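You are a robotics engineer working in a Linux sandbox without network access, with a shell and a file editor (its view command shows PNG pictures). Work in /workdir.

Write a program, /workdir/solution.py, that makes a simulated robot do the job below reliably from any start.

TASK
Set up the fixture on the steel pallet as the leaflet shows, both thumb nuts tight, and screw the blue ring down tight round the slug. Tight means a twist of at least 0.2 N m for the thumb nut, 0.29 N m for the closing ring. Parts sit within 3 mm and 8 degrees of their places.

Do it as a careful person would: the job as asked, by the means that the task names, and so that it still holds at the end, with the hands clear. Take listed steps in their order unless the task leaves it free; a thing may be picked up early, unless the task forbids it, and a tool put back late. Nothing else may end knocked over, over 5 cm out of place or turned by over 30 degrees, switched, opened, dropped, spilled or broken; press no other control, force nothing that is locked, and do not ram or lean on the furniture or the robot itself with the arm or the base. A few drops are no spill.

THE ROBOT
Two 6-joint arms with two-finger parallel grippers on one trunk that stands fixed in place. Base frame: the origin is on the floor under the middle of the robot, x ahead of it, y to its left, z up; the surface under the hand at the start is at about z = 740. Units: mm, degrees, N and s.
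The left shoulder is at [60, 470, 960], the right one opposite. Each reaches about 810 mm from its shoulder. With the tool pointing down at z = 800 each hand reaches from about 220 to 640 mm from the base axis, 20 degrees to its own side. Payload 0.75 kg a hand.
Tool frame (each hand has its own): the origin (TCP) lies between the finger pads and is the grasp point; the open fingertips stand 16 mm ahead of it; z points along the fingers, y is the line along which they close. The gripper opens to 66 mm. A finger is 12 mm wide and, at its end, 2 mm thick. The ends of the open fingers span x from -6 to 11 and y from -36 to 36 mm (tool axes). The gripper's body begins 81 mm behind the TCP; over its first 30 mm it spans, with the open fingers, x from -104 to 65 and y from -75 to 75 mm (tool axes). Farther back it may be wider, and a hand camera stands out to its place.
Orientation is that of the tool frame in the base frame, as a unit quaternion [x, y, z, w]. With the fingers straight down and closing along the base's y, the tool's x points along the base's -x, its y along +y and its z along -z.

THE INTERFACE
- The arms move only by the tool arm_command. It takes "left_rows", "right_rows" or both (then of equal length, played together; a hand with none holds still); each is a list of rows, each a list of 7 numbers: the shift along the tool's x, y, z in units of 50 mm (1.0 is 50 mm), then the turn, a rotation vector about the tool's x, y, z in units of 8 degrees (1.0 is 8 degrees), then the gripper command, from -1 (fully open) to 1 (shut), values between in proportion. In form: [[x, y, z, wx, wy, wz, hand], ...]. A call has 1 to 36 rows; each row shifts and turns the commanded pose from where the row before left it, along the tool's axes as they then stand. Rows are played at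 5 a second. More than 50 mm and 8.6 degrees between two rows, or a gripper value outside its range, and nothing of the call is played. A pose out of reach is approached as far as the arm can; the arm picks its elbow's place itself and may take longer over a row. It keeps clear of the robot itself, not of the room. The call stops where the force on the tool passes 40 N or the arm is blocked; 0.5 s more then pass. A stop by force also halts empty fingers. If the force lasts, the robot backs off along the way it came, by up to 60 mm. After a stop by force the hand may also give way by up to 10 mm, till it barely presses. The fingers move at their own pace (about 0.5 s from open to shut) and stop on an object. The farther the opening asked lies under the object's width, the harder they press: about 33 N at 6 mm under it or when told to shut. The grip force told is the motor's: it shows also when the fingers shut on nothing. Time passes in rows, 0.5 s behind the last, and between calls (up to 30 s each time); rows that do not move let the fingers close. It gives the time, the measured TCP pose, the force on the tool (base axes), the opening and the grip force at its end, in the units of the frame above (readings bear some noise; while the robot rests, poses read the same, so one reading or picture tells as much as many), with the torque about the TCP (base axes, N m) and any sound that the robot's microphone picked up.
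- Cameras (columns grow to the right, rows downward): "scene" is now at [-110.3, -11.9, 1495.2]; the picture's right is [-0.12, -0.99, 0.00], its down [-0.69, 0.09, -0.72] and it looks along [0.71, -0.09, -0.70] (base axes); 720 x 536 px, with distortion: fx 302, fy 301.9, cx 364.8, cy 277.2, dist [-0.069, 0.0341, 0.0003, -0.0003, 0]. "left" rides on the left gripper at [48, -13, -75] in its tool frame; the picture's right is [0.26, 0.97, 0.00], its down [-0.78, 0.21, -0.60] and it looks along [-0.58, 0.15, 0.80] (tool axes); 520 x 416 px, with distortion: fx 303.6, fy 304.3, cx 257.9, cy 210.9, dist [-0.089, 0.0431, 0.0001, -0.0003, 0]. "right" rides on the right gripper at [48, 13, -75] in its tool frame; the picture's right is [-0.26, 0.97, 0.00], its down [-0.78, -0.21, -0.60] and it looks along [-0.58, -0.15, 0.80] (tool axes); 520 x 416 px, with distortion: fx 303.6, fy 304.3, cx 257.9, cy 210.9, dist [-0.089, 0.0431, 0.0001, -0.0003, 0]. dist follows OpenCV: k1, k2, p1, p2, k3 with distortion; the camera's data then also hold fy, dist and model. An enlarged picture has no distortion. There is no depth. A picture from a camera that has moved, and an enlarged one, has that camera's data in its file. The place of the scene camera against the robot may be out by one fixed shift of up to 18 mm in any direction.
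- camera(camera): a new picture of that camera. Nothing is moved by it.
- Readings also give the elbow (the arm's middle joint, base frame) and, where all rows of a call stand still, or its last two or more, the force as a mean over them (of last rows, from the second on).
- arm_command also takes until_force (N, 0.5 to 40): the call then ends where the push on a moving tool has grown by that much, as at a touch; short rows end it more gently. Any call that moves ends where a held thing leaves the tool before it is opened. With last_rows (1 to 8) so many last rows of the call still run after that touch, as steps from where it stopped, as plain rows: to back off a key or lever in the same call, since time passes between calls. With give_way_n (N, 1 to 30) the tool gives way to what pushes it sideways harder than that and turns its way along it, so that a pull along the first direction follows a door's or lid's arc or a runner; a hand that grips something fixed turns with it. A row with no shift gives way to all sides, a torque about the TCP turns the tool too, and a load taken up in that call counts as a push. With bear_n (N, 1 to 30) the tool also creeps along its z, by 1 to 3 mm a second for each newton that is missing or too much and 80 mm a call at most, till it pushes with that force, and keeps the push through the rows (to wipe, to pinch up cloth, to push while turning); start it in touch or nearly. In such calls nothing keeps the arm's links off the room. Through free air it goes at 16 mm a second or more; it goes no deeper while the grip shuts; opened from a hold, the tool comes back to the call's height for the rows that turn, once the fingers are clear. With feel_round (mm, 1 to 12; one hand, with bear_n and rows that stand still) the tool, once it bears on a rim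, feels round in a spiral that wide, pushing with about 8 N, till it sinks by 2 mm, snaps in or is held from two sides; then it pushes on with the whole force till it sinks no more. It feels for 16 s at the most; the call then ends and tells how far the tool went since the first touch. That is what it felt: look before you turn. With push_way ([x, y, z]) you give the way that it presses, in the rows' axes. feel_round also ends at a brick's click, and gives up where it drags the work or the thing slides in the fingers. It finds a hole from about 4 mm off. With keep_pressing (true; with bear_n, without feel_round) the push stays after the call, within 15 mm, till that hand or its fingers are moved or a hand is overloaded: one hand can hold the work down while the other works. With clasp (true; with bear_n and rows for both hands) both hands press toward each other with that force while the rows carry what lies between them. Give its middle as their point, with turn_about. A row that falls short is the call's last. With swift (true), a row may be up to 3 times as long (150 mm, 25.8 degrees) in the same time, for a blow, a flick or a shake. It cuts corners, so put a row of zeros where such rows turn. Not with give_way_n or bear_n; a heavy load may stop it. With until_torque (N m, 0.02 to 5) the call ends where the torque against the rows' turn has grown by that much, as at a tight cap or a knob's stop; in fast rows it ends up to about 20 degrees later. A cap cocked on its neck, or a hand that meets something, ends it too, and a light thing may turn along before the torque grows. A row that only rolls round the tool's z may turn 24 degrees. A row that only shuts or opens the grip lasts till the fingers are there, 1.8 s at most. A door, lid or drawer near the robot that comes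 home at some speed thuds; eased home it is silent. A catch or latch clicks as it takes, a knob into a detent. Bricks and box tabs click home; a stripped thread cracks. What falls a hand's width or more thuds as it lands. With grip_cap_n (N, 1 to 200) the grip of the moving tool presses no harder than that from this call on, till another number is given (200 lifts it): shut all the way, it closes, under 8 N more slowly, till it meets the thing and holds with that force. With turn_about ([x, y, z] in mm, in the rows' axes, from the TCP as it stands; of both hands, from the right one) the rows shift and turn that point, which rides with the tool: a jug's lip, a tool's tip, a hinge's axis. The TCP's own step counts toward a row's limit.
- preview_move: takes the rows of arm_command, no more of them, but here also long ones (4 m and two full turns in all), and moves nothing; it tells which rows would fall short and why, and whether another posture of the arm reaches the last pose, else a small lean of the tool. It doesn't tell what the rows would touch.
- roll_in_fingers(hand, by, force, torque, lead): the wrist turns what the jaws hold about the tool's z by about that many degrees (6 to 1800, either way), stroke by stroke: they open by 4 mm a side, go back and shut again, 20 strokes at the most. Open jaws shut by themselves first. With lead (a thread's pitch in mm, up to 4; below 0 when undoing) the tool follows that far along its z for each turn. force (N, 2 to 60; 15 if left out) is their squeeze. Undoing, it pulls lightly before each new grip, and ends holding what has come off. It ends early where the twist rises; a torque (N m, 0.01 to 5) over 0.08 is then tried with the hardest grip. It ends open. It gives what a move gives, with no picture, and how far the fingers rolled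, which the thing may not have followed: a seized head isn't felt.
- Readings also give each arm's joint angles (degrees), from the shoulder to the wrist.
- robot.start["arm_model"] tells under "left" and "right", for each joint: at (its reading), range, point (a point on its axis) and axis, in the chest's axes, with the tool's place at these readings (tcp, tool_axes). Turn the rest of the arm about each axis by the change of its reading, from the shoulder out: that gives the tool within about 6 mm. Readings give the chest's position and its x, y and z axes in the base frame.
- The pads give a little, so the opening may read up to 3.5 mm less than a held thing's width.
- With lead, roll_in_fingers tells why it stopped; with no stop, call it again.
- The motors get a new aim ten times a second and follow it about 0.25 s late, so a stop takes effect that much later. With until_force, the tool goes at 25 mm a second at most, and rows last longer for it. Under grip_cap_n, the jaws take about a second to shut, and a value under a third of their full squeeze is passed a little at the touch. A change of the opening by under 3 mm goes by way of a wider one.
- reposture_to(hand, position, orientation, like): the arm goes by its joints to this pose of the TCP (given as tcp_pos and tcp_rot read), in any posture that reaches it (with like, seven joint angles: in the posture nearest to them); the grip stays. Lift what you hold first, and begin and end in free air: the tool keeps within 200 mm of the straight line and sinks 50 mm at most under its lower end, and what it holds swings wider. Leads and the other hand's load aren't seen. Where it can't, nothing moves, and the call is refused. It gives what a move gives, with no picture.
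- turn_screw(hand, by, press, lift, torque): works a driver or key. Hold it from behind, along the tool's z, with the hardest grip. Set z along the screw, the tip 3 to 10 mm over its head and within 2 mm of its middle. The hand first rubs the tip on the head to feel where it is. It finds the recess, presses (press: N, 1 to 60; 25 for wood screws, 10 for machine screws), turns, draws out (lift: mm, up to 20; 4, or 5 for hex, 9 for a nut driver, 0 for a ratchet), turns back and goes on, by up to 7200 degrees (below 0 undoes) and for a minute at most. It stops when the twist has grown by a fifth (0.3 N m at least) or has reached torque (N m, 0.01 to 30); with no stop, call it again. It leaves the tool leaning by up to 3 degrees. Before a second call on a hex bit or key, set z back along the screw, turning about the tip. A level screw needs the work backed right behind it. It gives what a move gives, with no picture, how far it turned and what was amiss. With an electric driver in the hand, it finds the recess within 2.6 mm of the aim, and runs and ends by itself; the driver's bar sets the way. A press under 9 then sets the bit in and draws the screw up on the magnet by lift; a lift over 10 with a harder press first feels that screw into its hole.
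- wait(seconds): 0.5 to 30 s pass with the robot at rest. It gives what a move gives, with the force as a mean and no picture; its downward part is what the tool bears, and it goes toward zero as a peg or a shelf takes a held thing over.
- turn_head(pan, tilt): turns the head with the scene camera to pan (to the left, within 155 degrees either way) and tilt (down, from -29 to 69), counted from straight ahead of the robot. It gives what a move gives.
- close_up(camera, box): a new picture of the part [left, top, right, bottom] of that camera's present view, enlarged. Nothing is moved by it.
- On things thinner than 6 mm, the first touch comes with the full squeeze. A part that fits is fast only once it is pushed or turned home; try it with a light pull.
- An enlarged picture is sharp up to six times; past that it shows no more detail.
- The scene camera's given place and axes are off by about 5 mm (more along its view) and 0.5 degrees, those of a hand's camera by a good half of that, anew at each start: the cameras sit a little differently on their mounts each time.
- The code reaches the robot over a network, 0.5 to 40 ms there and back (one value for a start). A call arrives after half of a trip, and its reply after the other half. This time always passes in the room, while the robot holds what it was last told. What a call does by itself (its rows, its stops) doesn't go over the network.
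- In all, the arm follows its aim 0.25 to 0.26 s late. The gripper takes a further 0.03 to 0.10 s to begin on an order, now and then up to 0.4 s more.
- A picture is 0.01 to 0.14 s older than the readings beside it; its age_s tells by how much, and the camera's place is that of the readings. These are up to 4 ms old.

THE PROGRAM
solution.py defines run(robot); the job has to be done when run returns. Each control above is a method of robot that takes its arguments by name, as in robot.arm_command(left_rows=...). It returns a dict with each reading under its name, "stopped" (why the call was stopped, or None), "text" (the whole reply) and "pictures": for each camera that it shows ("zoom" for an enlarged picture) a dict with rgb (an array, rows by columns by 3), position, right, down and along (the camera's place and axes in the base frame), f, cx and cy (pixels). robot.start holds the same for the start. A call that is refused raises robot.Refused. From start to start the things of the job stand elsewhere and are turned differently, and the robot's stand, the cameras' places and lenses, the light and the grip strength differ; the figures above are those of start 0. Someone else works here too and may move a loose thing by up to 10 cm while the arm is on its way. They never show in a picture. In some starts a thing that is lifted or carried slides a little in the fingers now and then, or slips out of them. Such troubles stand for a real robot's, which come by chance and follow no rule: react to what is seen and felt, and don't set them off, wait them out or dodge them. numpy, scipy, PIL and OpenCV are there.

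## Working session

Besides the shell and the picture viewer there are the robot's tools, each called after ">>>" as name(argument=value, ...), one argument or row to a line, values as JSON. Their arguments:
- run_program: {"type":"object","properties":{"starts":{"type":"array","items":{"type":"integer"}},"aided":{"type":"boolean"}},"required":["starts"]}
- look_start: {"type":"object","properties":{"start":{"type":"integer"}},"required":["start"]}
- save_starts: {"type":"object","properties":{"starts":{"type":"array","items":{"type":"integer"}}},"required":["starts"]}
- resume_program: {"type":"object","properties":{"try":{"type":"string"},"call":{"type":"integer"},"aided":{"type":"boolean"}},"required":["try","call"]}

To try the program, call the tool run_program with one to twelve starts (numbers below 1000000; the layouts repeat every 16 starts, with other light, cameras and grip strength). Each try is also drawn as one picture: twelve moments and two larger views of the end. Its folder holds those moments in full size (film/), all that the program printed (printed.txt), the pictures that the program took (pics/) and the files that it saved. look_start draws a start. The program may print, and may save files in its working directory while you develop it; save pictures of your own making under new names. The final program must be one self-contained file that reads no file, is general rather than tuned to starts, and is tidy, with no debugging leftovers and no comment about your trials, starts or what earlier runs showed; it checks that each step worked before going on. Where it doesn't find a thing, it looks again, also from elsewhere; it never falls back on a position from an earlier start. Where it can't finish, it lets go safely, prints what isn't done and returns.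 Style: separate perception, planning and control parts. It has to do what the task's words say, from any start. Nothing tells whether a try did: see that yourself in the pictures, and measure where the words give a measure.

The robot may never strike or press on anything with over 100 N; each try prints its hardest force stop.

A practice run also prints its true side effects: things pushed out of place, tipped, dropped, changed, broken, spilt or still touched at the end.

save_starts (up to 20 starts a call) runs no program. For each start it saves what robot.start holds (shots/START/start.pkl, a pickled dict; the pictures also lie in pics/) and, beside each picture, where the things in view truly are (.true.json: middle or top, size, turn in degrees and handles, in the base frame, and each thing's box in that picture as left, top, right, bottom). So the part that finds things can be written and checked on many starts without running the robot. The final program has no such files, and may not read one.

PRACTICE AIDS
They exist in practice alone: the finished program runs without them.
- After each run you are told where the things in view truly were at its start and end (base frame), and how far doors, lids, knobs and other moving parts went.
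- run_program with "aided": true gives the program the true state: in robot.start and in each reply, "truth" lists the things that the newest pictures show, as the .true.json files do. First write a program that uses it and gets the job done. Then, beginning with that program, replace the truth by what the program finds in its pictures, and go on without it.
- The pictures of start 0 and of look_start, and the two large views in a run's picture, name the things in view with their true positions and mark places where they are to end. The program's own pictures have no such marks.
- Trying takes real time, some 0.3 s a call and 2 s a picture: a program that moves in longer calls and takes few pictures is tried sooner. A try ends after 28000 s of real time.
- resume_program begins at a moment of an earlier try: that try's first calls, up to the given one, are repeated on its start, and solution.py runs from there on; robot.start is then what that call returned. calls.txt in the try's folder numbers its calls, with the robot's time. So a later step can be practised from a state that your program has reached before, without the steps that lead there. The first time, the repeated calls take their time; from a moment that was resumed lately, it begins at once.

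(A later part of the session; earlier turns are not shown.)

```bash
cd /workdir; cat src/a_geometry.py src/b_models.py
```

```text
"""Builds the slug fixture on the steel pallet with two soft arms.

The file has five parts: geometry (poses and part models), perception (fitting the
models to pictures), control (driving the arms), planning (grasps and paths) and the
job itself. Lengths are in mm, angles in degrees unless a name says otherwise.
"""
import itertools

import cv2
import numpy as np
from scipy.spatial import ConvexHull
from scipy.spatial.transform import Rotation

# =====================================================================================
# GEOMETRY
# =====================================================================================

X, Y, Z = np.eye(3)


def unit(v):
    v = np.asarray(v, float)
    return v / np.maximum(np.linalg.norm(v, axis=-1, keepdims=True), 1e-12)


def norm(v):
    return float(np.linalg.norm(v))


def frame(rotation=None, origin=(0, 0, 0)):
    pose = np.eye(4)
    if rotation is not None:
        pose[:3, :3] = rotation
    pose[:3, 3] = origin
    return pose


def shift(x, y=None, z=None):
    return frame(origin=x if y is None else (x, y, z))


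def turn(axis, angle, about=(0, 0, 0)):
    rotation = cv2.Rodrigues(unit(axis) * np.radians(angle))[0]
    return frame(rotation, np.asarray(about) - rotation @ about)


def inverse(pose):
    return frame(pose[:3, :3].T, -pose[:3, :3].T @ pose[:3, 3])


def carry(pose, points):
    return np.asarray(points) @ pose[:3, :3].T + pose[:3, 3]


def screw(twist, about):
    """The motion of a twist (shift, rotation vector in radians) about a point."""
    rotation = cv2.Rodrigues(np.asarray(twist[3:], float))[0]
    return frame(rotation, about + twist[:3] - rotation @ about)


def twist_to(start, end):
    """The twist about the origin of start that takes start to end."""
    rotation = Rotation.from_matrix(end[:3, :3] @ start[:3, :3].T)
    return np.concatenate([end[:3, 3] - start[:3, 3], rotation.as_rotvec()])


def between(start, end, share):
    return screw(share * twist_to(start, end), start[:3, 3]) @ start


def gap(start, end):
    """Distance and angle between two poses."""
    twist = twist_to(start, end)
    return norm(twist[:3]), np.degrees(norm(twist[3:]))


def angle_between(a, b):
    return float(np.degrees(np.arccos(np.clip(unit(a) @ unit(b), -1, 1))))


def swing(a, b, about=(0, 0, 0)):
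    """The smallest turn that takes direction a to direction b."""
    axis = np.cross(a, b)
    if norm(axis) < 1e-9:
        axis = np.cross(a, X if abs(unit(a)[0]) < 0.9 else Y)
    return turn(axis, angle_between(a, b), about)


def bearing(v):
    return float(np.degrees(np.arctan2(v[1], v[0])))


def heading(angle):
    return np.array([np.cos(np.radians(angle)), np.sin(np.radians(angle)), 0.0])


def wrapped(angle, period=360.0):
    return (angle + period / 2) % period - period / 2


def spread(shift_mm, turn_deg):
    """Standard deviations of a twist, from one or three numbers for each half."""
    return np.concatenate([np.broadcast_to(shift_mm, 3), np.radians(np.broadcast_to(turn_deg, 3))])


class Solid:
    """A convex piece, bounded by planes and perhaps by an upright cylinder, perhaps bored."""

    def __init__(self, normals, offsets, bevel=0.4, centre=(0, 0), outer=None, inner=None):
        self.normals, self.offsets = np.array(normals, float), np.array(offsets, float)
        self.bevel, self.centre, self.outer, self.inner = bevel, np.array(centre, float), outer, inner

    def distance(self, points):
        """A lower bound of the distance from the piece, below zero inside."""
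        result = (points @ self.normals.T - self.offsets).max(-1)
        if self.outer:
            radius = np.linalg.norm(points[..., :2] - self.centre, axis=-1)
            result = np.maximum(result, radius - self.outer)
            if self.inner:
                result = np.maximum(result, self.inner - radius)
        return result

    def _within(self, starts, ways, radius):
        rel = starts[:, :2] - self.centre
        a = np.maximum((ways[:, :2] ** 2).sum(1), 1e-9)
        b = (rel * ways[:, :2]).sum(1)
        root = np.sqrt(np.maximum(b * b - a * ((rel ** 2).sum(1) - radius ** 2), 0))
        return (-b - root) / a, (-b + root) / a

    def blocks(self, starts, eye, grow):
        """Which of the points the piece, grown by so much, hides from the eye."""
        ways = eye - starts
        slope = ways @ self.normals.T
        slope[np.abs(slope) < 1e-9] = 1e-9
        hit = (self.offsets + grow - starts @ self.normals.T) / slope
        enter = np.where(slope < 0, hit, 0).max(1).clip(0)
        leave = np.where(slope > 0, hit, 1).min(1).clip(None, 1)
        if self.outer:
            first, last = self._within(starts, ways, self.outer + grow)
            enter, leave = np.maximum(enter, first), np.minimum(leave, last)
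        length = leave - enter
        if self.inner:
            first, last = self._within(starts, ways, self.inner - grow)
            length = length - (np.minimum(leave, last) - np.maximum(enter, first)).clip(0)
        return length > 1e-6


class Shape:
    """A rigid thing: solids that fill it, points on its skin and edges that cameras see.

    An edge point is a row of place, tangent, the normals of its two faces, a weight and a
    flag for hollow edges, which show only where both faces do.
    """

    def __init__(self):
        self.solids, self.barrels, self.deck = [], [], None
        self.edges = np.zeros((0, 14))
        self.skin = np.zeros((0, 3))

    @property
    def middle(self):
        return (self.skin.min(0) + self.skin.max(0)) / 2

    @property
    def radius(self):
        return norm(self.skin.max(0) - self.skin.min(0)) / 2

    def _add_edges(self, points, tangents, face_a, face_b, weight, hollow):
        columns = [np.broadcast_to(c, points.shape) for c in (points, tangents, face_a, face_b)]
        extra = np.tile([weight, hollow], (len(points), 1))
        self.edges = np.vstack([self.edges, np.hstack(columns + [extra])])

    def line(self, start, end, face_a, face_b, weight=1.0, step=2.5):
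        start, end = np.array(start, float), np.array(end, float)
        count = int(np.clip(round(norm(end - start) / step), 2, 45))
        shares = (np.arange(count)[:, None] + 0.5) / count
        self._add_edges(start + shares * (end - start), unit(end - start), face_a, face_b, weight, 0)

    def circle(self, radius, z, face_a, face_b, centre=(0, 0), weight=1.0, hollow=0, half_angle=180):
        """A level circle or arc; faces are given by their (outward, upward) normals."""
        count = int(np.clip(round(radius * 1.6), 24, 48) * half_angle / 180)
        angles = np.radians(((np.arange(count) + 0.5) / count * 2 - 1) * half_angle + 90)
        out = np.stack([np.cos(angles), np.sin(angles), np.zeros(count)], 1)
        faces = [unit(out * face[0] + Z * face[1]) for face in (face_a, face_b)]
        self._add_edges(out * radius + (*centre, z), np.cross(Z, out), *faces, weight, hollow)

    def barrel(self, radius, low, high, centre=(0, 0), weight=1.0, half_angle=180):
        """A round wall, whose outline depends on where it is seen from."""
        self.barrels.append((radius, low, high, np.array(centre, float), weight, half_angle))

    def tube(self, outer, low, high, inner=None, centre=(0, 0), bevel=0.4, cut=None):
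        """A round solid; with cut, only its part beyond that y."""
        normals, offsets = [Z, -Z], [high, -low]
        if cut is not None:
            normals, offsets = normals + [-Y], offsets + [-cut]
        self.solids.append(Solid(normals, offsets, bevel, centre, outer, inner))
        levels = np.linspace(low, high, int((high - low) / 5) + 2)
        rings = [(outer, z) for z in levels]
        rings += [(r, z) for r in np.arange(inner or 0.1, outer - 2, 5) for z in (low, high)]
        for radius, z in rings:
            angles = np.linspace(0, 2 * np.pi, max(int(radius * 0.4 + 1) * 4, 8), endpoint=False)
            points = np.stack([np.cos(angles), np.sin(angles), 0 * angles], 1) * radius + (*centre, z)
            if cut is not None:
                points[:, 1] = np.maximum(points[:, 1], cut)
            self.skin = np.vstack([self.skin, points])

    def hull(self, corners, bevel=0.4, step=5.0):
        """A convex solid round the given corners."""
        corners = np.array(corners, float)
        hull = ConvexHull(corners)
        planes = np.unique(hull.equations.round(6), axis=0)
        self.solids.append(Solid(planes[:, :3], -planes[:, 3], bevel))
        skin = [corners]
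        for a, b, c in corners[hull.simplices]:
            count = int(max(norm(b - a), norm(c - a), norm(c - b)) / step) + 1
            i, j = np.triu_indices(count + 1)
            skin.append(a + np.outer(i / count, b - a) + np.outer((count - j) / count, c - a))
        skin = np.vstack(skin)
        keep = np.unique(np.round(skin / step), axis=0, return_index=True)[1]
        self.skin = np.vstack([self.skin, corners, skin[keep]])

    def box(self, low, high, step=5.0):
        self.hull(list(itertools.product(*zip(low, high))), step=step)

    def slab(self, length, width, low, high, foot_weight=0.4, step=5.0):
        """A box on the origin with its edges."""
        half = np.array([length / 2, width / 2, 0])
        self.box(-half + Z * low, half + Z * high, step)
        self.deck = high
        for side, along in ((X, Y), (Y, -X), (-X, -Y), (-Y, X)):
            start, end = (side - along) * half, (side + along) * half
            self.line(start + Z * high, end + Z * high, Z, side, step=step * 0.8)
            self.line(start + Z * low, end + Z * low, -Z, side, foot_weight, step * 0.8)
            self.line(end + Z * low, end + Z * high, side, along, foot_weight, step * 0.8)

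    def outline(self, eye):
        """Points, tangents and weights of the edges that face an eye given in the shape's frame."""
        to_eye = unit(eye - self.edges[:, :3])
        sees_a = (to_eye * self.edges[:, 6:9]).sum(1) > 0.05
        sees_b = (to_eye * self.edges[:, 9:12]).sum(1) > 0.05
        shown = self.edges[np.where(self.edges[:, 13] > 0, sees_a & sees_b, sees_a | sees_b)]
        rows = [shown[:, [0, 1, 2, 3, 4, 5, 12]]]
        for radius, low, high, centre, weight, half_angle in self.barrels:
            away = eye[:2] - centre
            if norm(away) < radius * 1.05:
                continue
            count = max(int((high - low) / 2), 3)
            levels = low + (np.arange(count) + 0.5) / count * (high - low)
            for sign in (-1, 1):
                angle = bearing(away) + sign * np.degrees(np.arccos(radius / norm(away)))
                if abs(wrapped(angle - 90)) <= half_angle:
                    x, y = centre + radius * heading(angle)[:2]
                    rows.append([[x, y, z, 0, 0, 1, weight] for z in levels])
        rows = np.vstack(rows)
        for solid in self.solids:
            rows = rows[~solid.blocks(rows[:, :3], eye, -solid.bevel)]
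        return rows[:, :3], rows[:, 3:6], rows[:, 6]

    def distance(self, points):
        return np.min([solid.distance(points) for solid in self.solids], axis=0)


# The kit. A part's origin is the middle of its foot and its z points up; a jaw's origin lies
# on the axis of its bore, with its back toward y.
BENCH_Z, BOARD_THICKNESS = 740.0, 18.0
BOARD_Z = BENCH_Z + BOARD_THICKNESS
BOARD_SIZE = np.array([539.0, 299.0])
PALLET_TOP, STUD_TOP, STUD_X, PIN_X = 22.0, 69.2, 62.0, 38.0
RISER_TOP, FLANGE_TOP, BOSS_TOP = 14.0, 12.0, 36.0
PIN_DEPTH, BORE_DEPTH, RING_Z = 16.0, 24.0, 60.0
HEIGHT = dict(pin=40.0, slug=58.0, nut=17.0, ring=30.0, jaw=38.0, riser=RISER_TOP, chuck=BOSS_TOP)
ROUND_KINDS = ('pin', 'slug', 'nut', 'ring')
UP, DOWN, OUT, IN = (0, 1), (0, -1), (1, 0), (-1, 0)


def drill(shape, z, holes, face=UP):
    for (x, radius), sign in itertools.product(holes, (-1, 1)):
        shape.circle(radius, z, face, face, centre=(sign * x, 0), weight=1.5)


def make_pallet():
    shape = Shape()
    shape.slab(169.8, 99.8, 0, PALLET_TOP - 0.3)
    drill(shape, PALLET_TOP, [(PIN_X, 5.25)])
    for x in (-STUD_X, STUD_X):
        shape.tube(4.0, PALLET_TOP, STUD_TOP, centre=(x, 0), bevel=1.0)
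        shape.barrel(3.85, PALLET_TOP + 1, STUD_TOP - 2, (x, 0), 0.6)
        shape.circle(3.0, STUD_TOP, UP, (1, 1), (x, 0), 0.6)
    return shape


def make_plate(thickness):
    shape = Shape()
    shape.slab(149.7, 55.8, 0.2, thickness - 0.1)
    for z, face in ((thickness - 0.1, UP), (0.2, DOWN)):
        drill(shape, z, [(PIN_X, 5.43), (STUD_X, 4.78)], face)
    return shape


def make_chuck():
    shape = make_plate(FLANGE_TOP)
    shape.tube(23.0, FLANGE_TOP, BOSS_TOP, 18.5, bevel=1.3)
    shape.barrel(23.0, FLANGE_TOP + 8, BOSS_TOP - 2, weight=0.5)
    shape.circle(21.85, BOSS_TOP, UP, (1, 1), weight=0.8)
    shape.circle(19.65, BOSS_TOP, UP, (-1, 1), weight=0.6)
    shape.circle(18.45, BOSS_TOP - 1.2, IN, (-1, 1), weight=0.8)
    shape.circle(22.7, FLANGE_TOP, UP, OUT, weight=0.5, hollow=1)
    return shape


def make_rod(radius, length, chamfer, depth):
    shape = Shape()
    shape.tube(radius, 0, length, bevel=chamfer + 0.2)
    shape.skin = np.vstack([shape.skin, np.outer(np.arange(6, length - 4, 7), Z)])
    shape.barrel(radius, depth, length - depth, weight=0.7)
    for end, face, sign in ((length, UP, 1), (0, DOWN, -1)):
        shape.circle(radius - chamfer, end, face, (1, sign))
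        shape.circle(radius, end - sign * depth, OUT, (1, sign), weight=0.7)
    return shape


def make_nut():
    shape = Shape()
    shape.tube(13.0, 5.0, 17.0, 4.3, bevel=1.0)
    shape.tube(8.0, 0.0, 7.0, 4.3, bevel=1.0)
    shape.barrel(12.9, 6.0, 15.5)
    shape.barrel(8.0, 0.5, 4.5, weight=0.5)
    shape.circle(12.25, 17.0, UP, (1, 1))
    shape.circle(12.9, 5.7, DOWN, OUT)
    shape.circle(7.95, 0.4, DOWN, OUT, weight=0.7)
    for end, face, sign in ((17.0, UP, 1), (0.0, DOWN, -1)):
        shape.circle(5.04, end, face, (-1, sign))
        shape.circle(4.3, end - sign * 0.9, (-1, sign), (-1, sign), weight=0.7)
    return shape


def make_ring():
    shape = Shape()
    shape.tube(29.0, 0.0, 26.0, 23.3, bevel=1.3)
    shape.tube(27.0, 24.0, 30.0, 14.1, bevel=1.3)
    shape.barrel(29.0, 2.0, 24.0)
    shape.circle(25.85, 30.0, UP, (1, 1))
    shape.circle(14.8, 30.0, UP, (-1, 1))
    shape.circle(14.1, 29.0, IN, (-1, 1), weight=0.6)
    shape.circle(28.5, 0.5, OUT, DOWN)
    shape.circle(24.0, 0.0, DOWN, DOWN)
    return shape


def make_jaw():
    outer, inner, cut, top = 18.1, 12.95, 2.0, 37.7
    shape = Shape()
    shape.tube(outer, 0, 38.0, inner, bevel=0.8, cut=cut)
    shape.barrel(outer, 1, top - 1, half_angle=83)
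    shape.circle(outer, top - 0.2, UP, OUT, half_angle=83)
    shape.circle(14.8, top, UP, (-1, 1), half_angle=82, weight=0.5)
    shape.circle(outer, 0.3, DOWN, OUT, half_angle=83)
    shape.circle(inner, 0.1, DOWN, IN, half_angle=81)
    for sign in (-1, 1):
        far, near = (sign * np.sqrt(radius ** 2 - cut ** 2) for radius in (outer, inner))
        shape.line((far, cut, 1), (far, cut, top - 1), -Y, sign * X, step=2)
        shape.line((near, cut, 1), (near, cut, top - 3), -Y, -sign * X, 0.4, step=2)
        shape.line((near, cut, 0.1), (far, cut, 0.1), -Y, -Z, step=1.5)
    return shape


def make_board():
    shape = Shape()
    shape.slab(*BOARD_SIZE, -BOARD_THICKNESS, -0.5, 0.3, step=10)
    shape.deck = 0.0
    return shape


def make_holder():
    shape = Shape()
    shape.slab(79.8, 27.8, 0, 19.8)
    drill(shape, 19.8, [(23.0, 5.5)])
    return shape


def make_finger(side):
    """One finger in the tool's frame when the gripper is shut."""
    def section(z):
        back = 16.0 - z
        wide, inner, outer = 5.05 + 0.308 * back, 0.065 * back, 0.3 + 0.262 * back
        return [np.array([2.55 + a * (wide - c), side * b, z])
                for a in (1, -1) for b, c in ((inner, 0), (outer, 0.06 * back))]

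    shape, tip, waist = Shape(), section(16.0), section(-24.0)
    shape.hull(tip + section(-40.0), bevel=1.0, step=3)
    shape.hull(section(-36.0) + [(x, side * y, z) for x in (-22, 27) for y in (7.5, 30) for z in (-50, -81)], step=8)
    shape.line(tip[0], waist[0], -side * Y, unit((1, 0, 0.3)), step=1.5)
    shape.line(tip[2], waist[2], -side * Y, unit((-1, 0, 0.3)), step=1.5)
    shape.line(tip[1], waist[1], unit((0, side, 0.3)), unit((1, 0, 0.3)), step=1.5)
    shape.line(tip[0], tip[2], -side * Y, Z, 2.0, step=1.0)
    return shape


def make_palm():
    """The gripper's body with its cameras."""
    shape = Shape()
    shape.box((-28, -92, -125), (40, 92, -81), 12)
    shape.box((-110, -30, -175), (30, 30, -102), 12)
    shape.box((46, -30, -105), (70, 30, -68), 8)
    return shape


SHAPES = dict(pallet=make_pallet(), riser=make_plate(RISER_TOP), chuck=make_chuck(), nut=make_nut(),
              pin=make_rod(5.0, 40.0, 1.25, 1.4), slug=make_rod(12.5, 58.0, 1.4, 1.7), ring=make_ring(),
              jaw=make_jaw(), board=make_board(), holder=make_holder(), palm=make_palm())
FINGERS = {side: make_finger(side) for side in (-1, 1)}
```

```bash
cd /workdir; cat src/c_vision.py src/e_world.py
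```

```text
# =====================================================================================
# PERCEPTION
# =====================================================================================

class Body:
    """A shape at a pose in the world; sigma tells how uncertain the pose of a loose one is."""

    def __init__(self, kind, pose, shape=None):
        self.kind, self.pose, self.shape = kind, pose, shape or SHAPES[kind]
        self.sigma, self.loose, self.seen = None, False, 0.7

    @property
    def middle(self):
        return carry(self.pose, self.shape.middle)

    @property
    def axis(self):
        return self.pose[:3, 2]

    @property
    def skin(self):
        return carry(self.pose, self.shape.skin)

    def distance(self, points):
        return self.shape.distance(carry(inverse(self.pose), points))

    def at(self, pose):
        return Body(self.kind, pose, self.shape)


class View:
    """An undistorted picture and the pose of its camera."""

    BINS = 12

    def __init__(self, picture):
        self.rgb = np.ascontiguousarray(picture['rgb'])
        self.f, self.centre = picture['f'], np.array([picture['cx'], picture['cy']])
        axes = np.array([picture['right'], picture['down'], picture['along']], float).T
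        u, _, vt = np.linalg.svd(axes)
        self.pose = frame(u @ vt, picture['position'])
        self.size = np.array(self.rgb.shape[1::-1])
        self.tone = cv2.GaussianBlur(np.log(self.rgb.astype(np.float32) + 30), (0, 0), 0.8)
        self._maps, self._padded = {}, (None, None)

    @property
    def eye(self):
        return self.pose[:3, 3]

    def project(self, points):
        local = (points - self.eye) @ self.pose[:3, :3]
        depth = np.maximum(local[..., 2], 1e-3)
        return local[..., :2] / depth[..., None] * self.f + self.centre, depth

    def rays(self, pixels):
        flat = (np.asarray(pixels, float) - self.centre) / self.f
        return np.concatenate([flat, np.ones(flat.shape[:-1] + (1,))], -1) @ self.pose[:3, :3].T

    def on_level(self, pixels, z):
        rays = self.rays(pixels)
        return self.eye + rays * ((z - self.eye[2]) / rays[..., 2:])

    def contains(self, pixels, margin=3):
        return ((pixels > margin) & (pixels < self.size - 1 - margin)).all(-1)

    def sample(self, image, pixels):
        pixels = np.asarray(pixels, np.float32)
        return cv2.remap(image, pixels, None, cv2.INTER_LINEAR, borderMode=cv2.BORDER_REPLICATE)

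    def edge_maps(self, cell):
        """How much like an edge each cell of so many pixels looks, for each direction."""
        if 1 not in self._maps:
            gx, gy = (cv2.Scharr(self.tone, cv2.CV_32F, 1 - k, k, scale=1 / 32) for k in (0, 1))
            xx, xy, yy = (cv2.GaussianBlur((a * b).mean(2), (0, 0), 0.8) for a, b in ((gx, gx), (gx, gy), (gy, gy)))
            sharp = np.sqrt(np.hypot(xx - yy, 2 * xy))
            sharp = (sharp - 0.6 * cv2.GaussianBlur(sharp, (0, 0), 3)).clip(0)
            strength = sharp / (sharp + 0.008)
            way = np.arctan2(2 * xy, xx - yy)
            self._maps[1] = np.stack([strength * np.cos(way - np.float32(2 * np.pi * k / self.BINS)).clip(0) ** 4
                                      for k in range(self.BINS)])
        if cell not in self._maps:
            kernel = cv2.getStructuringElement(cv2.MORPH_ELLIPSE, (cell // 2 * 2 + 1,) * 2)
            self._maps[cell] = np.stack([cv2.GaussianBlur(cv2.dilate(m, kernel), (0, 0), cell / 3)[::cell, ::cell]
                                         for m in self._maps[1]])
        return self._maps[cell]

    def slide(self, pixels, bins, weights, reach, cell):
        """Sums of the edge likeness of some points, for all shifts of up to reach cells across the picture."""
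        if self._padded[0] != (reach, cell):
            maps = np.pad(self.edge_maps(cell), ((0, 0), (reach, reach), (reach, reach)), constant_values=0.15)
            self._padded = (reach, cell), np.lib.stride_tricks.sliding_window_view(maps, (2 * reach + 1,) * 2, (1, 2))
        windows = self._padded[1]
        u, v = np.round(pixels / cell).astype(int).clip(0, np.array(windows.shape[2:0:-1]) - 1).T
        return np.tensordot(weights.astype(np.float32), windows[bins, v, u], 1)


class Trace:
    """The edge points of a body that a view should show, with other bodies in the way."""

    def __init__(self, view, body, others=(), margin=3):
        points, tangents, weights = body.shape.outline(carry(inverse(body.pose), view.eye))
        self.view, self.body, self.total = view, body, weights.sum()
        world = carry(body.pose, points)
        pixels, depth = view.project(world)
        keep = np.flatnonzero(view.contains(pixels, margin) & (depth > 15))
        for other in others:
            if other is not body and len(keep):
                keep = keep[~hidden(world[keep], view.eye, other)]
        self.local, self.weights, self.pixels = points[keep], weights[keep], pixels[keep]
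        self.scale = view.f / depth[keep]
        along = view.project(world[keep] + 0.1 * tangents[keep] @ body.pose[:3, :3].T)[0] - self.pixels
        self.normals = unit(along)[:, ::-1] * (1, -1)

    def __len__(self):
        return len(self.weights)

    @property
    def bins(self):
        angles = np.arctan2(self.normals[:, 1], self.normals[:, 0])
        return np.round(angles / np.pi * View.BINS).astype(int) % View.BINS

    def match(self, reach_mm, reach_px):
        """Finds for each point the likeliest sharp edge across it."""
        reach = np.minimum(reach_px + reach_mm * self.scale, 40)
        steps = np.arange(-int(reach.max()) - 4, int(reach.max()) + 5)
        across = self.pixels[:, None] + steps[:, None] * self.normals[:, None]
        along = self.normals[:, None, ::-1] * (1.2, -1.2)
        tone = sum(self.view.sample(self.view.tone, across + k * along) for k in (-1, 0, 1)) / 3
        slope = np.sqrt(((tone[:, 2:] - tone[:, :-2]) ** 2).mean(2)) / 2
        before, here, after = slope[:, 2:-4], slope[:, 3:-3], slope[:, 4:-2]
        sharp = here - 0.7 * np.minimum(slope[:, :-6], slope[:, 6:])
        strength = (sharp / (sharp.clip(0) + 0.012)).clip(0) * ((here >= before) & (here > after))
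        steps = steps[4:-4]
        merit = strength * np.exp(-(steps / reach[:, None]) ** 2) * (np.abs(steps) <= reach[:, None])
        rows, best = np.arange(len(self)), merit.argmax(1)
        a, b, c = before[rows, best], here[rows, best], after[rows, best]
        self.offsets = steps[best] + (0.5 * (c - a) / np.maximum(2 * b - a - c, 1e-9)).clip(-0.5, 0.5)
        self.strength = np.where(merit[rows, best] > 0, strength[rows, best], 0)
        self.found = self.pixels + self.offsets[:, None] * self.normals
        return self

    def support(self):
        """The weight of the points that lie on an edge of the picture."""
        if not len(self):
            return 0.0
        self.match(0.25, 1.2)
        close = np.exp(-(self.offsets / (0.9 + 0.22 * self.scale)) ** 2)
        return float((self.weights * close * ((self.strength - 0.12) / 0.3).clip(0, 1)).sum())


def hidden(points, eye, body):
    ways = unit(eye - points)
    rel = body.middle - points
    beside = np.linalg.norm(rel - ways * (rel * ways).sum(1, keepdims=True).clip(0), axis=1)
    result = np.zeros(len(points), bool)
    near = np.flatnonzero(beside < body.shape.radius)
    if len(near) and not (body.kind == 'palm' and norm(eye - body.middle) < body.shape.radius):
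        back = inverse(body.pose)
        starts, eye = carry(back, points[near] + 2.5 * ways[near]), carry(back, eye)
        result[near] = np.any([solid.blocks(starts, eye, 0.3) for solid in body.shape.solids], axis=0)
    return result


class Freedom:
    """Bodies and views that may move together in a fit, and how far that is expected."""

    def __init__(self, members, about, sigma, axes=None):
        self.members, self.about = list(members), np.array(about, float)
        self.twist = np.zeros(6)
        basis = np.kron(np.eye(2), np.eye(3) if axes is None else axes)
        self.covariance = basis @ (np.diag(sigma ** 2) if sigma.ndim == 1 else sigma) @ basis.T
        self.information = np.linalg.inv(self.covariance)

    def holds(self, member):
        return any(member is m for m in self.members)

    def move(self, twist):
        motion = screw(twist, self.about)
        for member in self.members:
            member.pose = motion @ member.pose
        self.about = self.about + twist[:3]
        self.twist = self.twist + twist

    def state(self):
        return [member.pose for member in self.members], self.twist, self.about, self.covariance

    def restore(self, state):
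        poses, self.twist, self.about, self.covariance = state
        for member, pose in zip(self.members, poses):
            member.pose = pose

    def surprise(self):
        return float(self.twist @ self.information @ self.twist)


FINE = ((0.7, 2.0), (0.4, 1.5), (0.3, 1.2))
WIDE = ((2.0, 4.0), (1.2, 3.0)) + FINE


def fit(views, bodies, freedoms, others=(), rounds=WIDE):
    """Moves the freedoms until the bodies' edges lie on those of the views."""
    fit_pairs([(view, body, others) for view in views for body in bodies], freedoms, rounds)


def fit_pairs(pairs, freedoms, rounds):
    prior = np.zeros((6 * len(freedoms),) * 2)
    for i, freedom in enumerate(freedoms):
        prior[6 * i:6 * i + 6, 6 * i:6 * i + 6] = freedom.information
    normal = prior
    for reach_mm, reach_px in rounds:
        traces = [Trace(view, body, others) for view, body, others in pairs
                  if any(f.holds(view) != f.holds(body) for f in freedoms)]
        traces = [trace.match(reach_mm, reach_px) for trace in traces if len(trace) > 3]
        for width in (0.8, 0.5, 0.35):
            normal, pull = prior.copy(), -prior @ np.concatenate([f.twist for f in freedoms])
            for trace in traces:
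                view, points = trace.view, carry(trace.body.pose, trace.local)
                pixels, depth = view.project(points)
                misses = ((trace.found - pixels) * trace.normals).sum(1)
                slant = (trace.normals * (pixels - view.centre)).sum(1, keepdims=True)
                push = np.hstack([trace.normals * view.f, -slant]) / depth[:, None] @ view.pose[:3, :3].T
                rows = np.hstack([(f.holds(trace.body) - f.holds(view))
                                  * np.hstack([push, np.cross(points - f.about, push)]) for f in freedoms])
                tolerance = width * (reach_px + reach_mm * trace.scale)
                weights = trace.weights * trace.strength / (1 + (misses / tolerance) ** 2) ** 2
                weights = weights / (0.8 + 0.3 * trace.scale) ** 2
                normal += rows.T @ (rows * weights[:, None])
                pull += rows.T @ (weights * misses)
            step = np.linalg.solve(normal, pull)
            for i, freedom in enumerate(freedoms):
                freedom.move(step[6 * i:6 * i + 6])
    covariance = np.linalg.inv(normal)
    for i, freedom in enumerate(freedoms):
        freedom.covariance = covariance[6 * i:6 * i + 6, 6 * i:6 * i + 6]


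def agreement(views, body, others=()):
    """The share of a body's visible edges that the views confirm, and the share that is visible."""
    traces = [Trace(view, body, others) for view in views]
    shown = sum(trace.weights.sum() for trace in traces)
    visible = max(trace.weights.sum() / max(trace.total, 1) for trace in traces)
    return sum(trace.support() for trace in traces) / max(shown, 8), visible


def best_shifts(view, bodies, others, reach_mm, count=1, cell_mm=1.0):
    """The shifts across the view that best lay the bodies' edges on the picture's."""
    traces = [t for t in (Trace(view, body, others) for body in bodies) if len(t)]
    if not traces:
        return []
    scale = np.median(np.concatenate([trace.scale for trace in traces]))
    cell = int(np.clip(round(scale * cell_mm), 2, 8))
    reach = int(reach_mm * scale / cell) + 1
    sums = sum(view.slide(trace.pixels, trace.bins, trace.weights, reach, cell) for trace in traces)
    sums = sums / max(sum(trace.weights.sum() for trace in traces), 20)
    rows, columns = np.nonzero(sums >= cv2.dilate(sums, np.ones((5, 5))))
    middle = np.mean(np.vstack([trace.pixels for trace in traces]), 0)
    result = []
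    for i in np.argsort(-sums[rows, columns])[:count]:
        rays = view.rays([middle, middle + cell * np.array([columns[i] - reach, rows[i] - reach])])
        result.append((float(sums[rows[i], columns[i]]), (unit(rays[1]) * norm(rays[0]) - rays[0]) * view.f / scale))
    return result


def best_twists(view, traces, freedom, trials, random, cell=4):
    """Twists of a freedom, which holds the view, that lay the traces well on the picture's edges."""
    points = np.vstack([carry(trace.body.pose, trace.local) for trace in traces])
    bins, weights = (np.concatenate([getattr(trace, name) for trace in traces]) for name in ('bins', 'weights'))
    step = len(points) // 400 + 1
    points, bins, weights = points[::step], bins[::step], weights[::step] * step

    def pixels(twist):
        return view.project(carry(inverse(screw(twist, freedom.about)), points))[0]

    drift = np.stack([(pixels(1e-3 * way) - pixels(0 * way)).mean(0) / 1e-3 for way in np.eye(6)], 1)
    doubt = drift @ freedom.covariance @ drift.T
    gain = freedom.covariance @ drift.T @ np.linalg.inv(doubt)
    reach = int(min(3.5 * np.sqrt(doubt.diagonal().max()) / cell + 3, 24))
    found = []
    for trial in [np.zeros(6), *random.multivariate_normal(np.zeros(6), freedom.covariance, trials)]:
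        trial = trial - gain @ drift @ trial
        sums = view.slide(pixels(trial), bins, weights, reach, cell)
        row, column = np.unravel_index(sums.argmax(), sums.shape)
        found.append((sums.max(), trial + gain @ (cell * np.array([column - reach, row - reach]))))
    chosen = []
    for _, twist in sorted(found, key=lambda entry: -entry[0]):
        if len(chosen) < 2 + trials // 50 and all(np.abs(pixels(twist) - pixels(other)).mean() > 2 for other in chosen):
            chosen.append(twist)
    return chosen


class World:
    """What the robot knows of the bench, and the looking that keeps it true.

    The pallet fixes the frame: the scene camera is set by it, and the arms learn where they
    are in it from what their cameras see.
    """

    WORK_AREA = np.array([(205, -430, 750), (205, 470, 750), (690, -430, 770), (690, 470, 770)], float)
    KIT = ('riser', 'chuck', 'ring', 'slug', 'jaw', 'jaw', 'nut', 'nut', 'pin', 'pin')

    def __init__(self, link):
        self.link = link
        self.pallet = self.board = self.terrain = self.scene_pose = None
        self.bodies, self.refuted = [], []
        self.random = np.random.default_rng(0)

    @property
    def fixture(self):
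        """The pallet with all that has been fitted to it."""
        return [self.pallet] + [body for body in self.bodies if body.kind in self.KIT and not body.loose]

    # ---- the scene camera

    def scene_view(self, point, zoom=6.0):
        view = self.link.close_up('scene', zoom, carry(inverse(self.scene_pose), point))
        view.pose = self.scene_pose
        return view

    def mosaic(self, columns=3, rows=2, widen=1.0):
        """A sharp picture of the whole work area."""
        ways = carry(inverse(self.scene_pose), self.WORK_AREA)
        ways = ways[:, :2] / ways[:, 2:]
        middle, span = (ways.max(0) + ways.min(0)) / 2, np.ptp(ways, axis=0) * widen
        lens = self.link.robot.start['pictures']['scene']
        full = np.array(lens['rgb'].shape[1::-1]) / lens['f']
        zoom = min(6.0, *(0.95 * full * (columns, rows) / span))
        grid = itertools.product(np.arange(rows) - (rows - 1) / 2, np.arange(columns) - (columns - 1) / 2)
        tiles = [self.link.close_up('scene', zoom, np.r_[middle + 0.93 * full / zoom * (i, j), 1]) for j, i in grid]
        view = stitch(tiles, 1500)
        view.pose = self.scene_pose
        return view

    def find_kit(self, pan, tilt, widen):
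        """Turns the head to the bench, and finds the pallet and the board; gives the picture."""
        self.link.call('turn_head', pan=pan, tilt=tilt)
        self.scene_pose = self.link.close_up('scene').pose
        view = self.mosaic(round(3 * widen), round(2 * widen), widen)
        found = locate_kit(view)
        if found:
            self.pallet, self.board = found
            self.scene_pose, self.bodies = view.pose, list(found)
            score, holder = Finder(view, self.board).find('holder', self.bodies)
            self.bodies += [holder] if score > 0.5 else []
            return view

    def survey(self, view):
        """Brings the loose parts up to date with a picture of the whole bench."""
        finder = Finder(view, self.board)
        for body in [body for body in self.bodies if body.loose]:
            if agreement([view], body, self.bodies)[0] < 0.8 * body.seen:
                self.bodies.remove(body)
        for kind in self.missing():
            score, body = finder.find(kind, self.bodies)
            if score > 0.36:
                body.seen = agreement([view], body, self.bodies)[0]
                self.put(body, 1.5)
        self.terrain = Terrain(finder, self.bodies)
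        self.overview = view

    def missing(self):
        kinds = list(self.KIT)
        for body in self.bodies:
            if body.kind in kinds:
                kinds.remove(body.kind)
        return kinds

    def put(self, body, sigma):
        """Notes a loose part, whose place is known to so many mm."""
        level = min(abs(body.axis[2] - 1), abs(body.axis[2] + 1)) < 1e-4
        body.sigma = spread((sigma, sigma, 0.3), (0.2, 0.2, 3)) if level else spread(sigma, 300 / body.shape.radius)
        body.loose = True
        if body not in self.bodies:
            self.bodies.append(body)

    # ---- the hand cameras

    def calibrate_camera(self, arm):
        """Finds how the hand's camera truly sits, by the edges of the fingers at two openings."""
        shots = []
        for opening in (14.0, 46.0):
            arm.set_opening(opening)
            shots.append((self.link.close_up(arm.side), arm.bodies(np.eye(4))[:2]))
        best = (-1.0, arm.mount)
        for offset in [0 * Z] + [sign * 3.0 * axis for axis in (X, Y) for sign in (-1, 1)]:
            for view, _ in shots:
                view.pose = shift(offset) @ arm.mount
            freedom = Freedom([view for view, _ in shots], arm.mount[:3, 3] + offset, spread(2.5, 0.3))
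            freedom.twist[:3] = offset
            pairs = [(view, finger, fingers) for view, fingers in shots for finger in fingers]
            fit_pairs(pairs, [freedom], ((3, 5),) + WIDE)
            best = max(best, (sum(Trace(*pair).support() for pair in pairs), shots[0][0].pose), key=lambda entry: entry[0])
        arm.mount = best[1]

    def look(self, arm, focus, zoom=2.2, overhead=False):
        """Corrects the arm, its load and the parts in view by new pictures round a point."""
        camera = arm.pose @ arm.mount
        views = [self.link.close_up(arm.side)]
        if zoom:
            views.append(self.link.close_up(arm.side, zoom, carry(inverse(camera), focus)))
        for view in views:
            view.pose = camera
        return Sighting(self, arm, views, [self.scene_view(focus)] if overhead else [])

    def confirm(self, arm, part):
        """Looks at a loose part with a hand's camera, and makes sure that it is there."""
        sighting = self.look(arm, part.middle)
        if sighting.share(part) < 0.68 or part.sigma[3] > 0.01:
            sighting.seek(part, sighting.nearby(part))
        if sighting.share(part) < 0.45:
            self.bodies.remove(part)
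            self.refuted.append(part)
            raise Setback(f'the {part.kind} is not where it was')

    # ---- room to move

    def clearance(self, points, margins, skip=()):
        """By how much the points keep their margins from everything; 25 mm is the most that is told."""
        gaps = self.terrain.clearance(points)
        low = points[:, 2] < BOARD_Z + 140
        for body in self.bodies:
            if body not in skip and low.any():
                near = low & (np.linalg.norm(points - body.middle, axis=1) < body.shape.radius + 35)
                if near.any():
                    gaps[near] = np.minimum(gaps[near], body.distance(points[near]))
        return min(25.0, float((gaps - margins).min()))


class Sighting:
    """Pictures from one pose of a hand, fitted together with all that they show."""

    def __init__(self, world, arm, views, overhead):
        self.world, self.arm, self.views, self.overhead = world, arm, views, overhead
        self.gripper = arm.bodies(arm.pose)
        self.others = world.bodies + self.gripper
        self.riders = views + self.gripper + [arm.load] * bool(arm.load)
        self.things = [body for body in world.bodies if body is not arm.load
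                       and any(len(Trace(view, body, self.others)) > 5 for view in views[:1] + overhead)]
        self.align()
        self.refine()

    def traces(self):
        return [trace for trace in (Trace(self.views[0], body, self.others) for body in self.things) if len(trace)]

    def quality(self):
        """The share of all edges in the wide picture that it confirms."""
        traces = self.traces()
        return sum(trace.support() for trace in traces) / max(sum(trace.weights.sum() for trace in traces), 20)

    def search(self, calibration, trials):
        """The best match of the wide picture that a calibration allows: its merit, the hand's freedom and state."""
        hand = Freedom(self.riders, self.arm.pose[:3, 3], calibration.doubt(self.arm.q))
        home, traces = hand.state(), self.traces()
        best = (-np.inf, hand, home)
        for twist in [np.zeros(6)] + (best_twists(self.views[0], traces, hand, trials, self.world.random) if traces else []):
            if best[0] == -np.inf or norm((twist - best[2][1]) / spread(1.5, 0.5)) > 1:
                hand.move(twist)
                fit(self.views[:1], self.things, [hand], self.others, WIDE[:4])
                merit = sum(trace.support() for trace in self.traces()) - 0.5 * hand.surprise()
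                best = max(best, (merit, hand, hand.state()), key=lambda entry: entry[0])
                hand.restore(home)
        return best

    def align(self):
        """Moves the hand to where the wide picture best matches; if the match is poor, doubts the calibration."""
        arm = self.arm
        sigma = np.sqrt(np.diag(arm.calibration.doubt(arm.q))) / spread(4.0, 1.0)
        merit, self.hand, state = self.search(arm.calibration, int(np.clip(40 * (sigma ** 2).sum(), 10, 250)))
        home = self.hand.state()
        self.hand.restore(state)
        if self.quality() < 0.6:
            self.hand.restore(home)
            doubted = arm.calibration.doubted()
            wide_merit, wide_hand, wide_state = self.search(doubted, 250)
            if wide_merit > 1.15 * merit + 8:
                arm.calibration, self.hand, state = doubted, wide_hand, wide_state
            self.hand.restore(state)

    def refine(self):
        arm, load, tool = self.arm, self.arm.load, self.gripper[2]
        freedoms = [self.hand] + [Freedom([body], body.middle, body.sigma) for body in self.things if body.sigma is not None]
        for view in self.overhead:
            freedoms.append(Freedom([view], view.eye, spread(0.3, 0.001)))
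            freedoms.append(Freedom(self.world.fixture, self.world.pallet.middle, spread((0.4, 0.4, 0.001), (0.001, 0.001, 0.2))))
        if load:
            self.seek_load()
            freedoms.append(Freedom([load], carry(tool.pose, 9 * Z), load.sigma, tool.pose[:3, :3]))
        fit(self.views + self.overhead, self.things + [load] * bool(load), freedoms, self.others, WIDE[1:])
        arm.calibration.learn(arm.q, self.hand.twist, self.hand.covariance)
        if load:
            arm.hold = inverse(tool.pose) @ load.pose

    def seek_load(self):
        """Finds the held part in the fingers, where it may have slid or turned."""
        load, tool = self.arm.load, self.gripper[2].pose
        start, best = load.pose, (-1.0, load.pose)
        for slide, angle in [(0 * Z, 0)] + [(way * k, 0) for way in (X, -X, Z, -Z) for k in (3.5,)] + [(0 * Z, -7), (0 * Z, 7)]:
            load.pose = tool @ shift(slide) @ turn(Y, angle, 9 * Z) @ inverse(tool) @ start
            freedom = Freedom([load], carry(tool, 9 * Z), load.sigma, tool[:3, :3])
            fit(self.views[-1:], [load], [freedom], self.others, WIDE[:4])
            share = agreement(self.views[-1:], load, self.others)[0]
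            best = max(best, (share, load.pose), key=lambda entry: entry[0])
            if share > 0.72:
                break
        load.pose = best[1]

    def nearby(self, part):
        """Poses that a loose part may have instead of the one noted."""
        view, poses = self.views[0], []
        way = unit(part.middle - view.eye)
        for _, move in best_shifts(view, [part], self.others, 25, 4, 1.5):
            poses.append(shift(move - way * move[2] / min(way[2], -0.3)) @ part.pose)
        if part.sigma[3] > 0.01:
            angle = 280 / part.shape.radius
            poses += [turn(axis, sign * angle, carry(pose, part.shape.middle)) @ pose
                      for pose in poses[:2] for axis in (X, Y) for sign in (-1, 1)]
        return poses

    def seek(self, part, poses):
        """Gives a part the best of some poses, each fitted to the pictures."""
        views, start = self.views + self.overhead, part.pose

        def merit():
            return sum(Trace(view, part, self.others).support() for view in views) * agreement(views, part, self.others)[0]

        best = (1.1 * merit(), start)
        for part.pose in poses:
            fit(views, [part], [Freedom([part], part.middle, part.sigma)], self.others)
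            best = max(best, (merit(), part.pose), key=lambda entry: entry[0])
        part.pose = best[1]

    def share(self, body):
        """The share of a body's edges in view that the hand's pictures confirm."""
        return agreement(self.views, body, self.others)[0]
```

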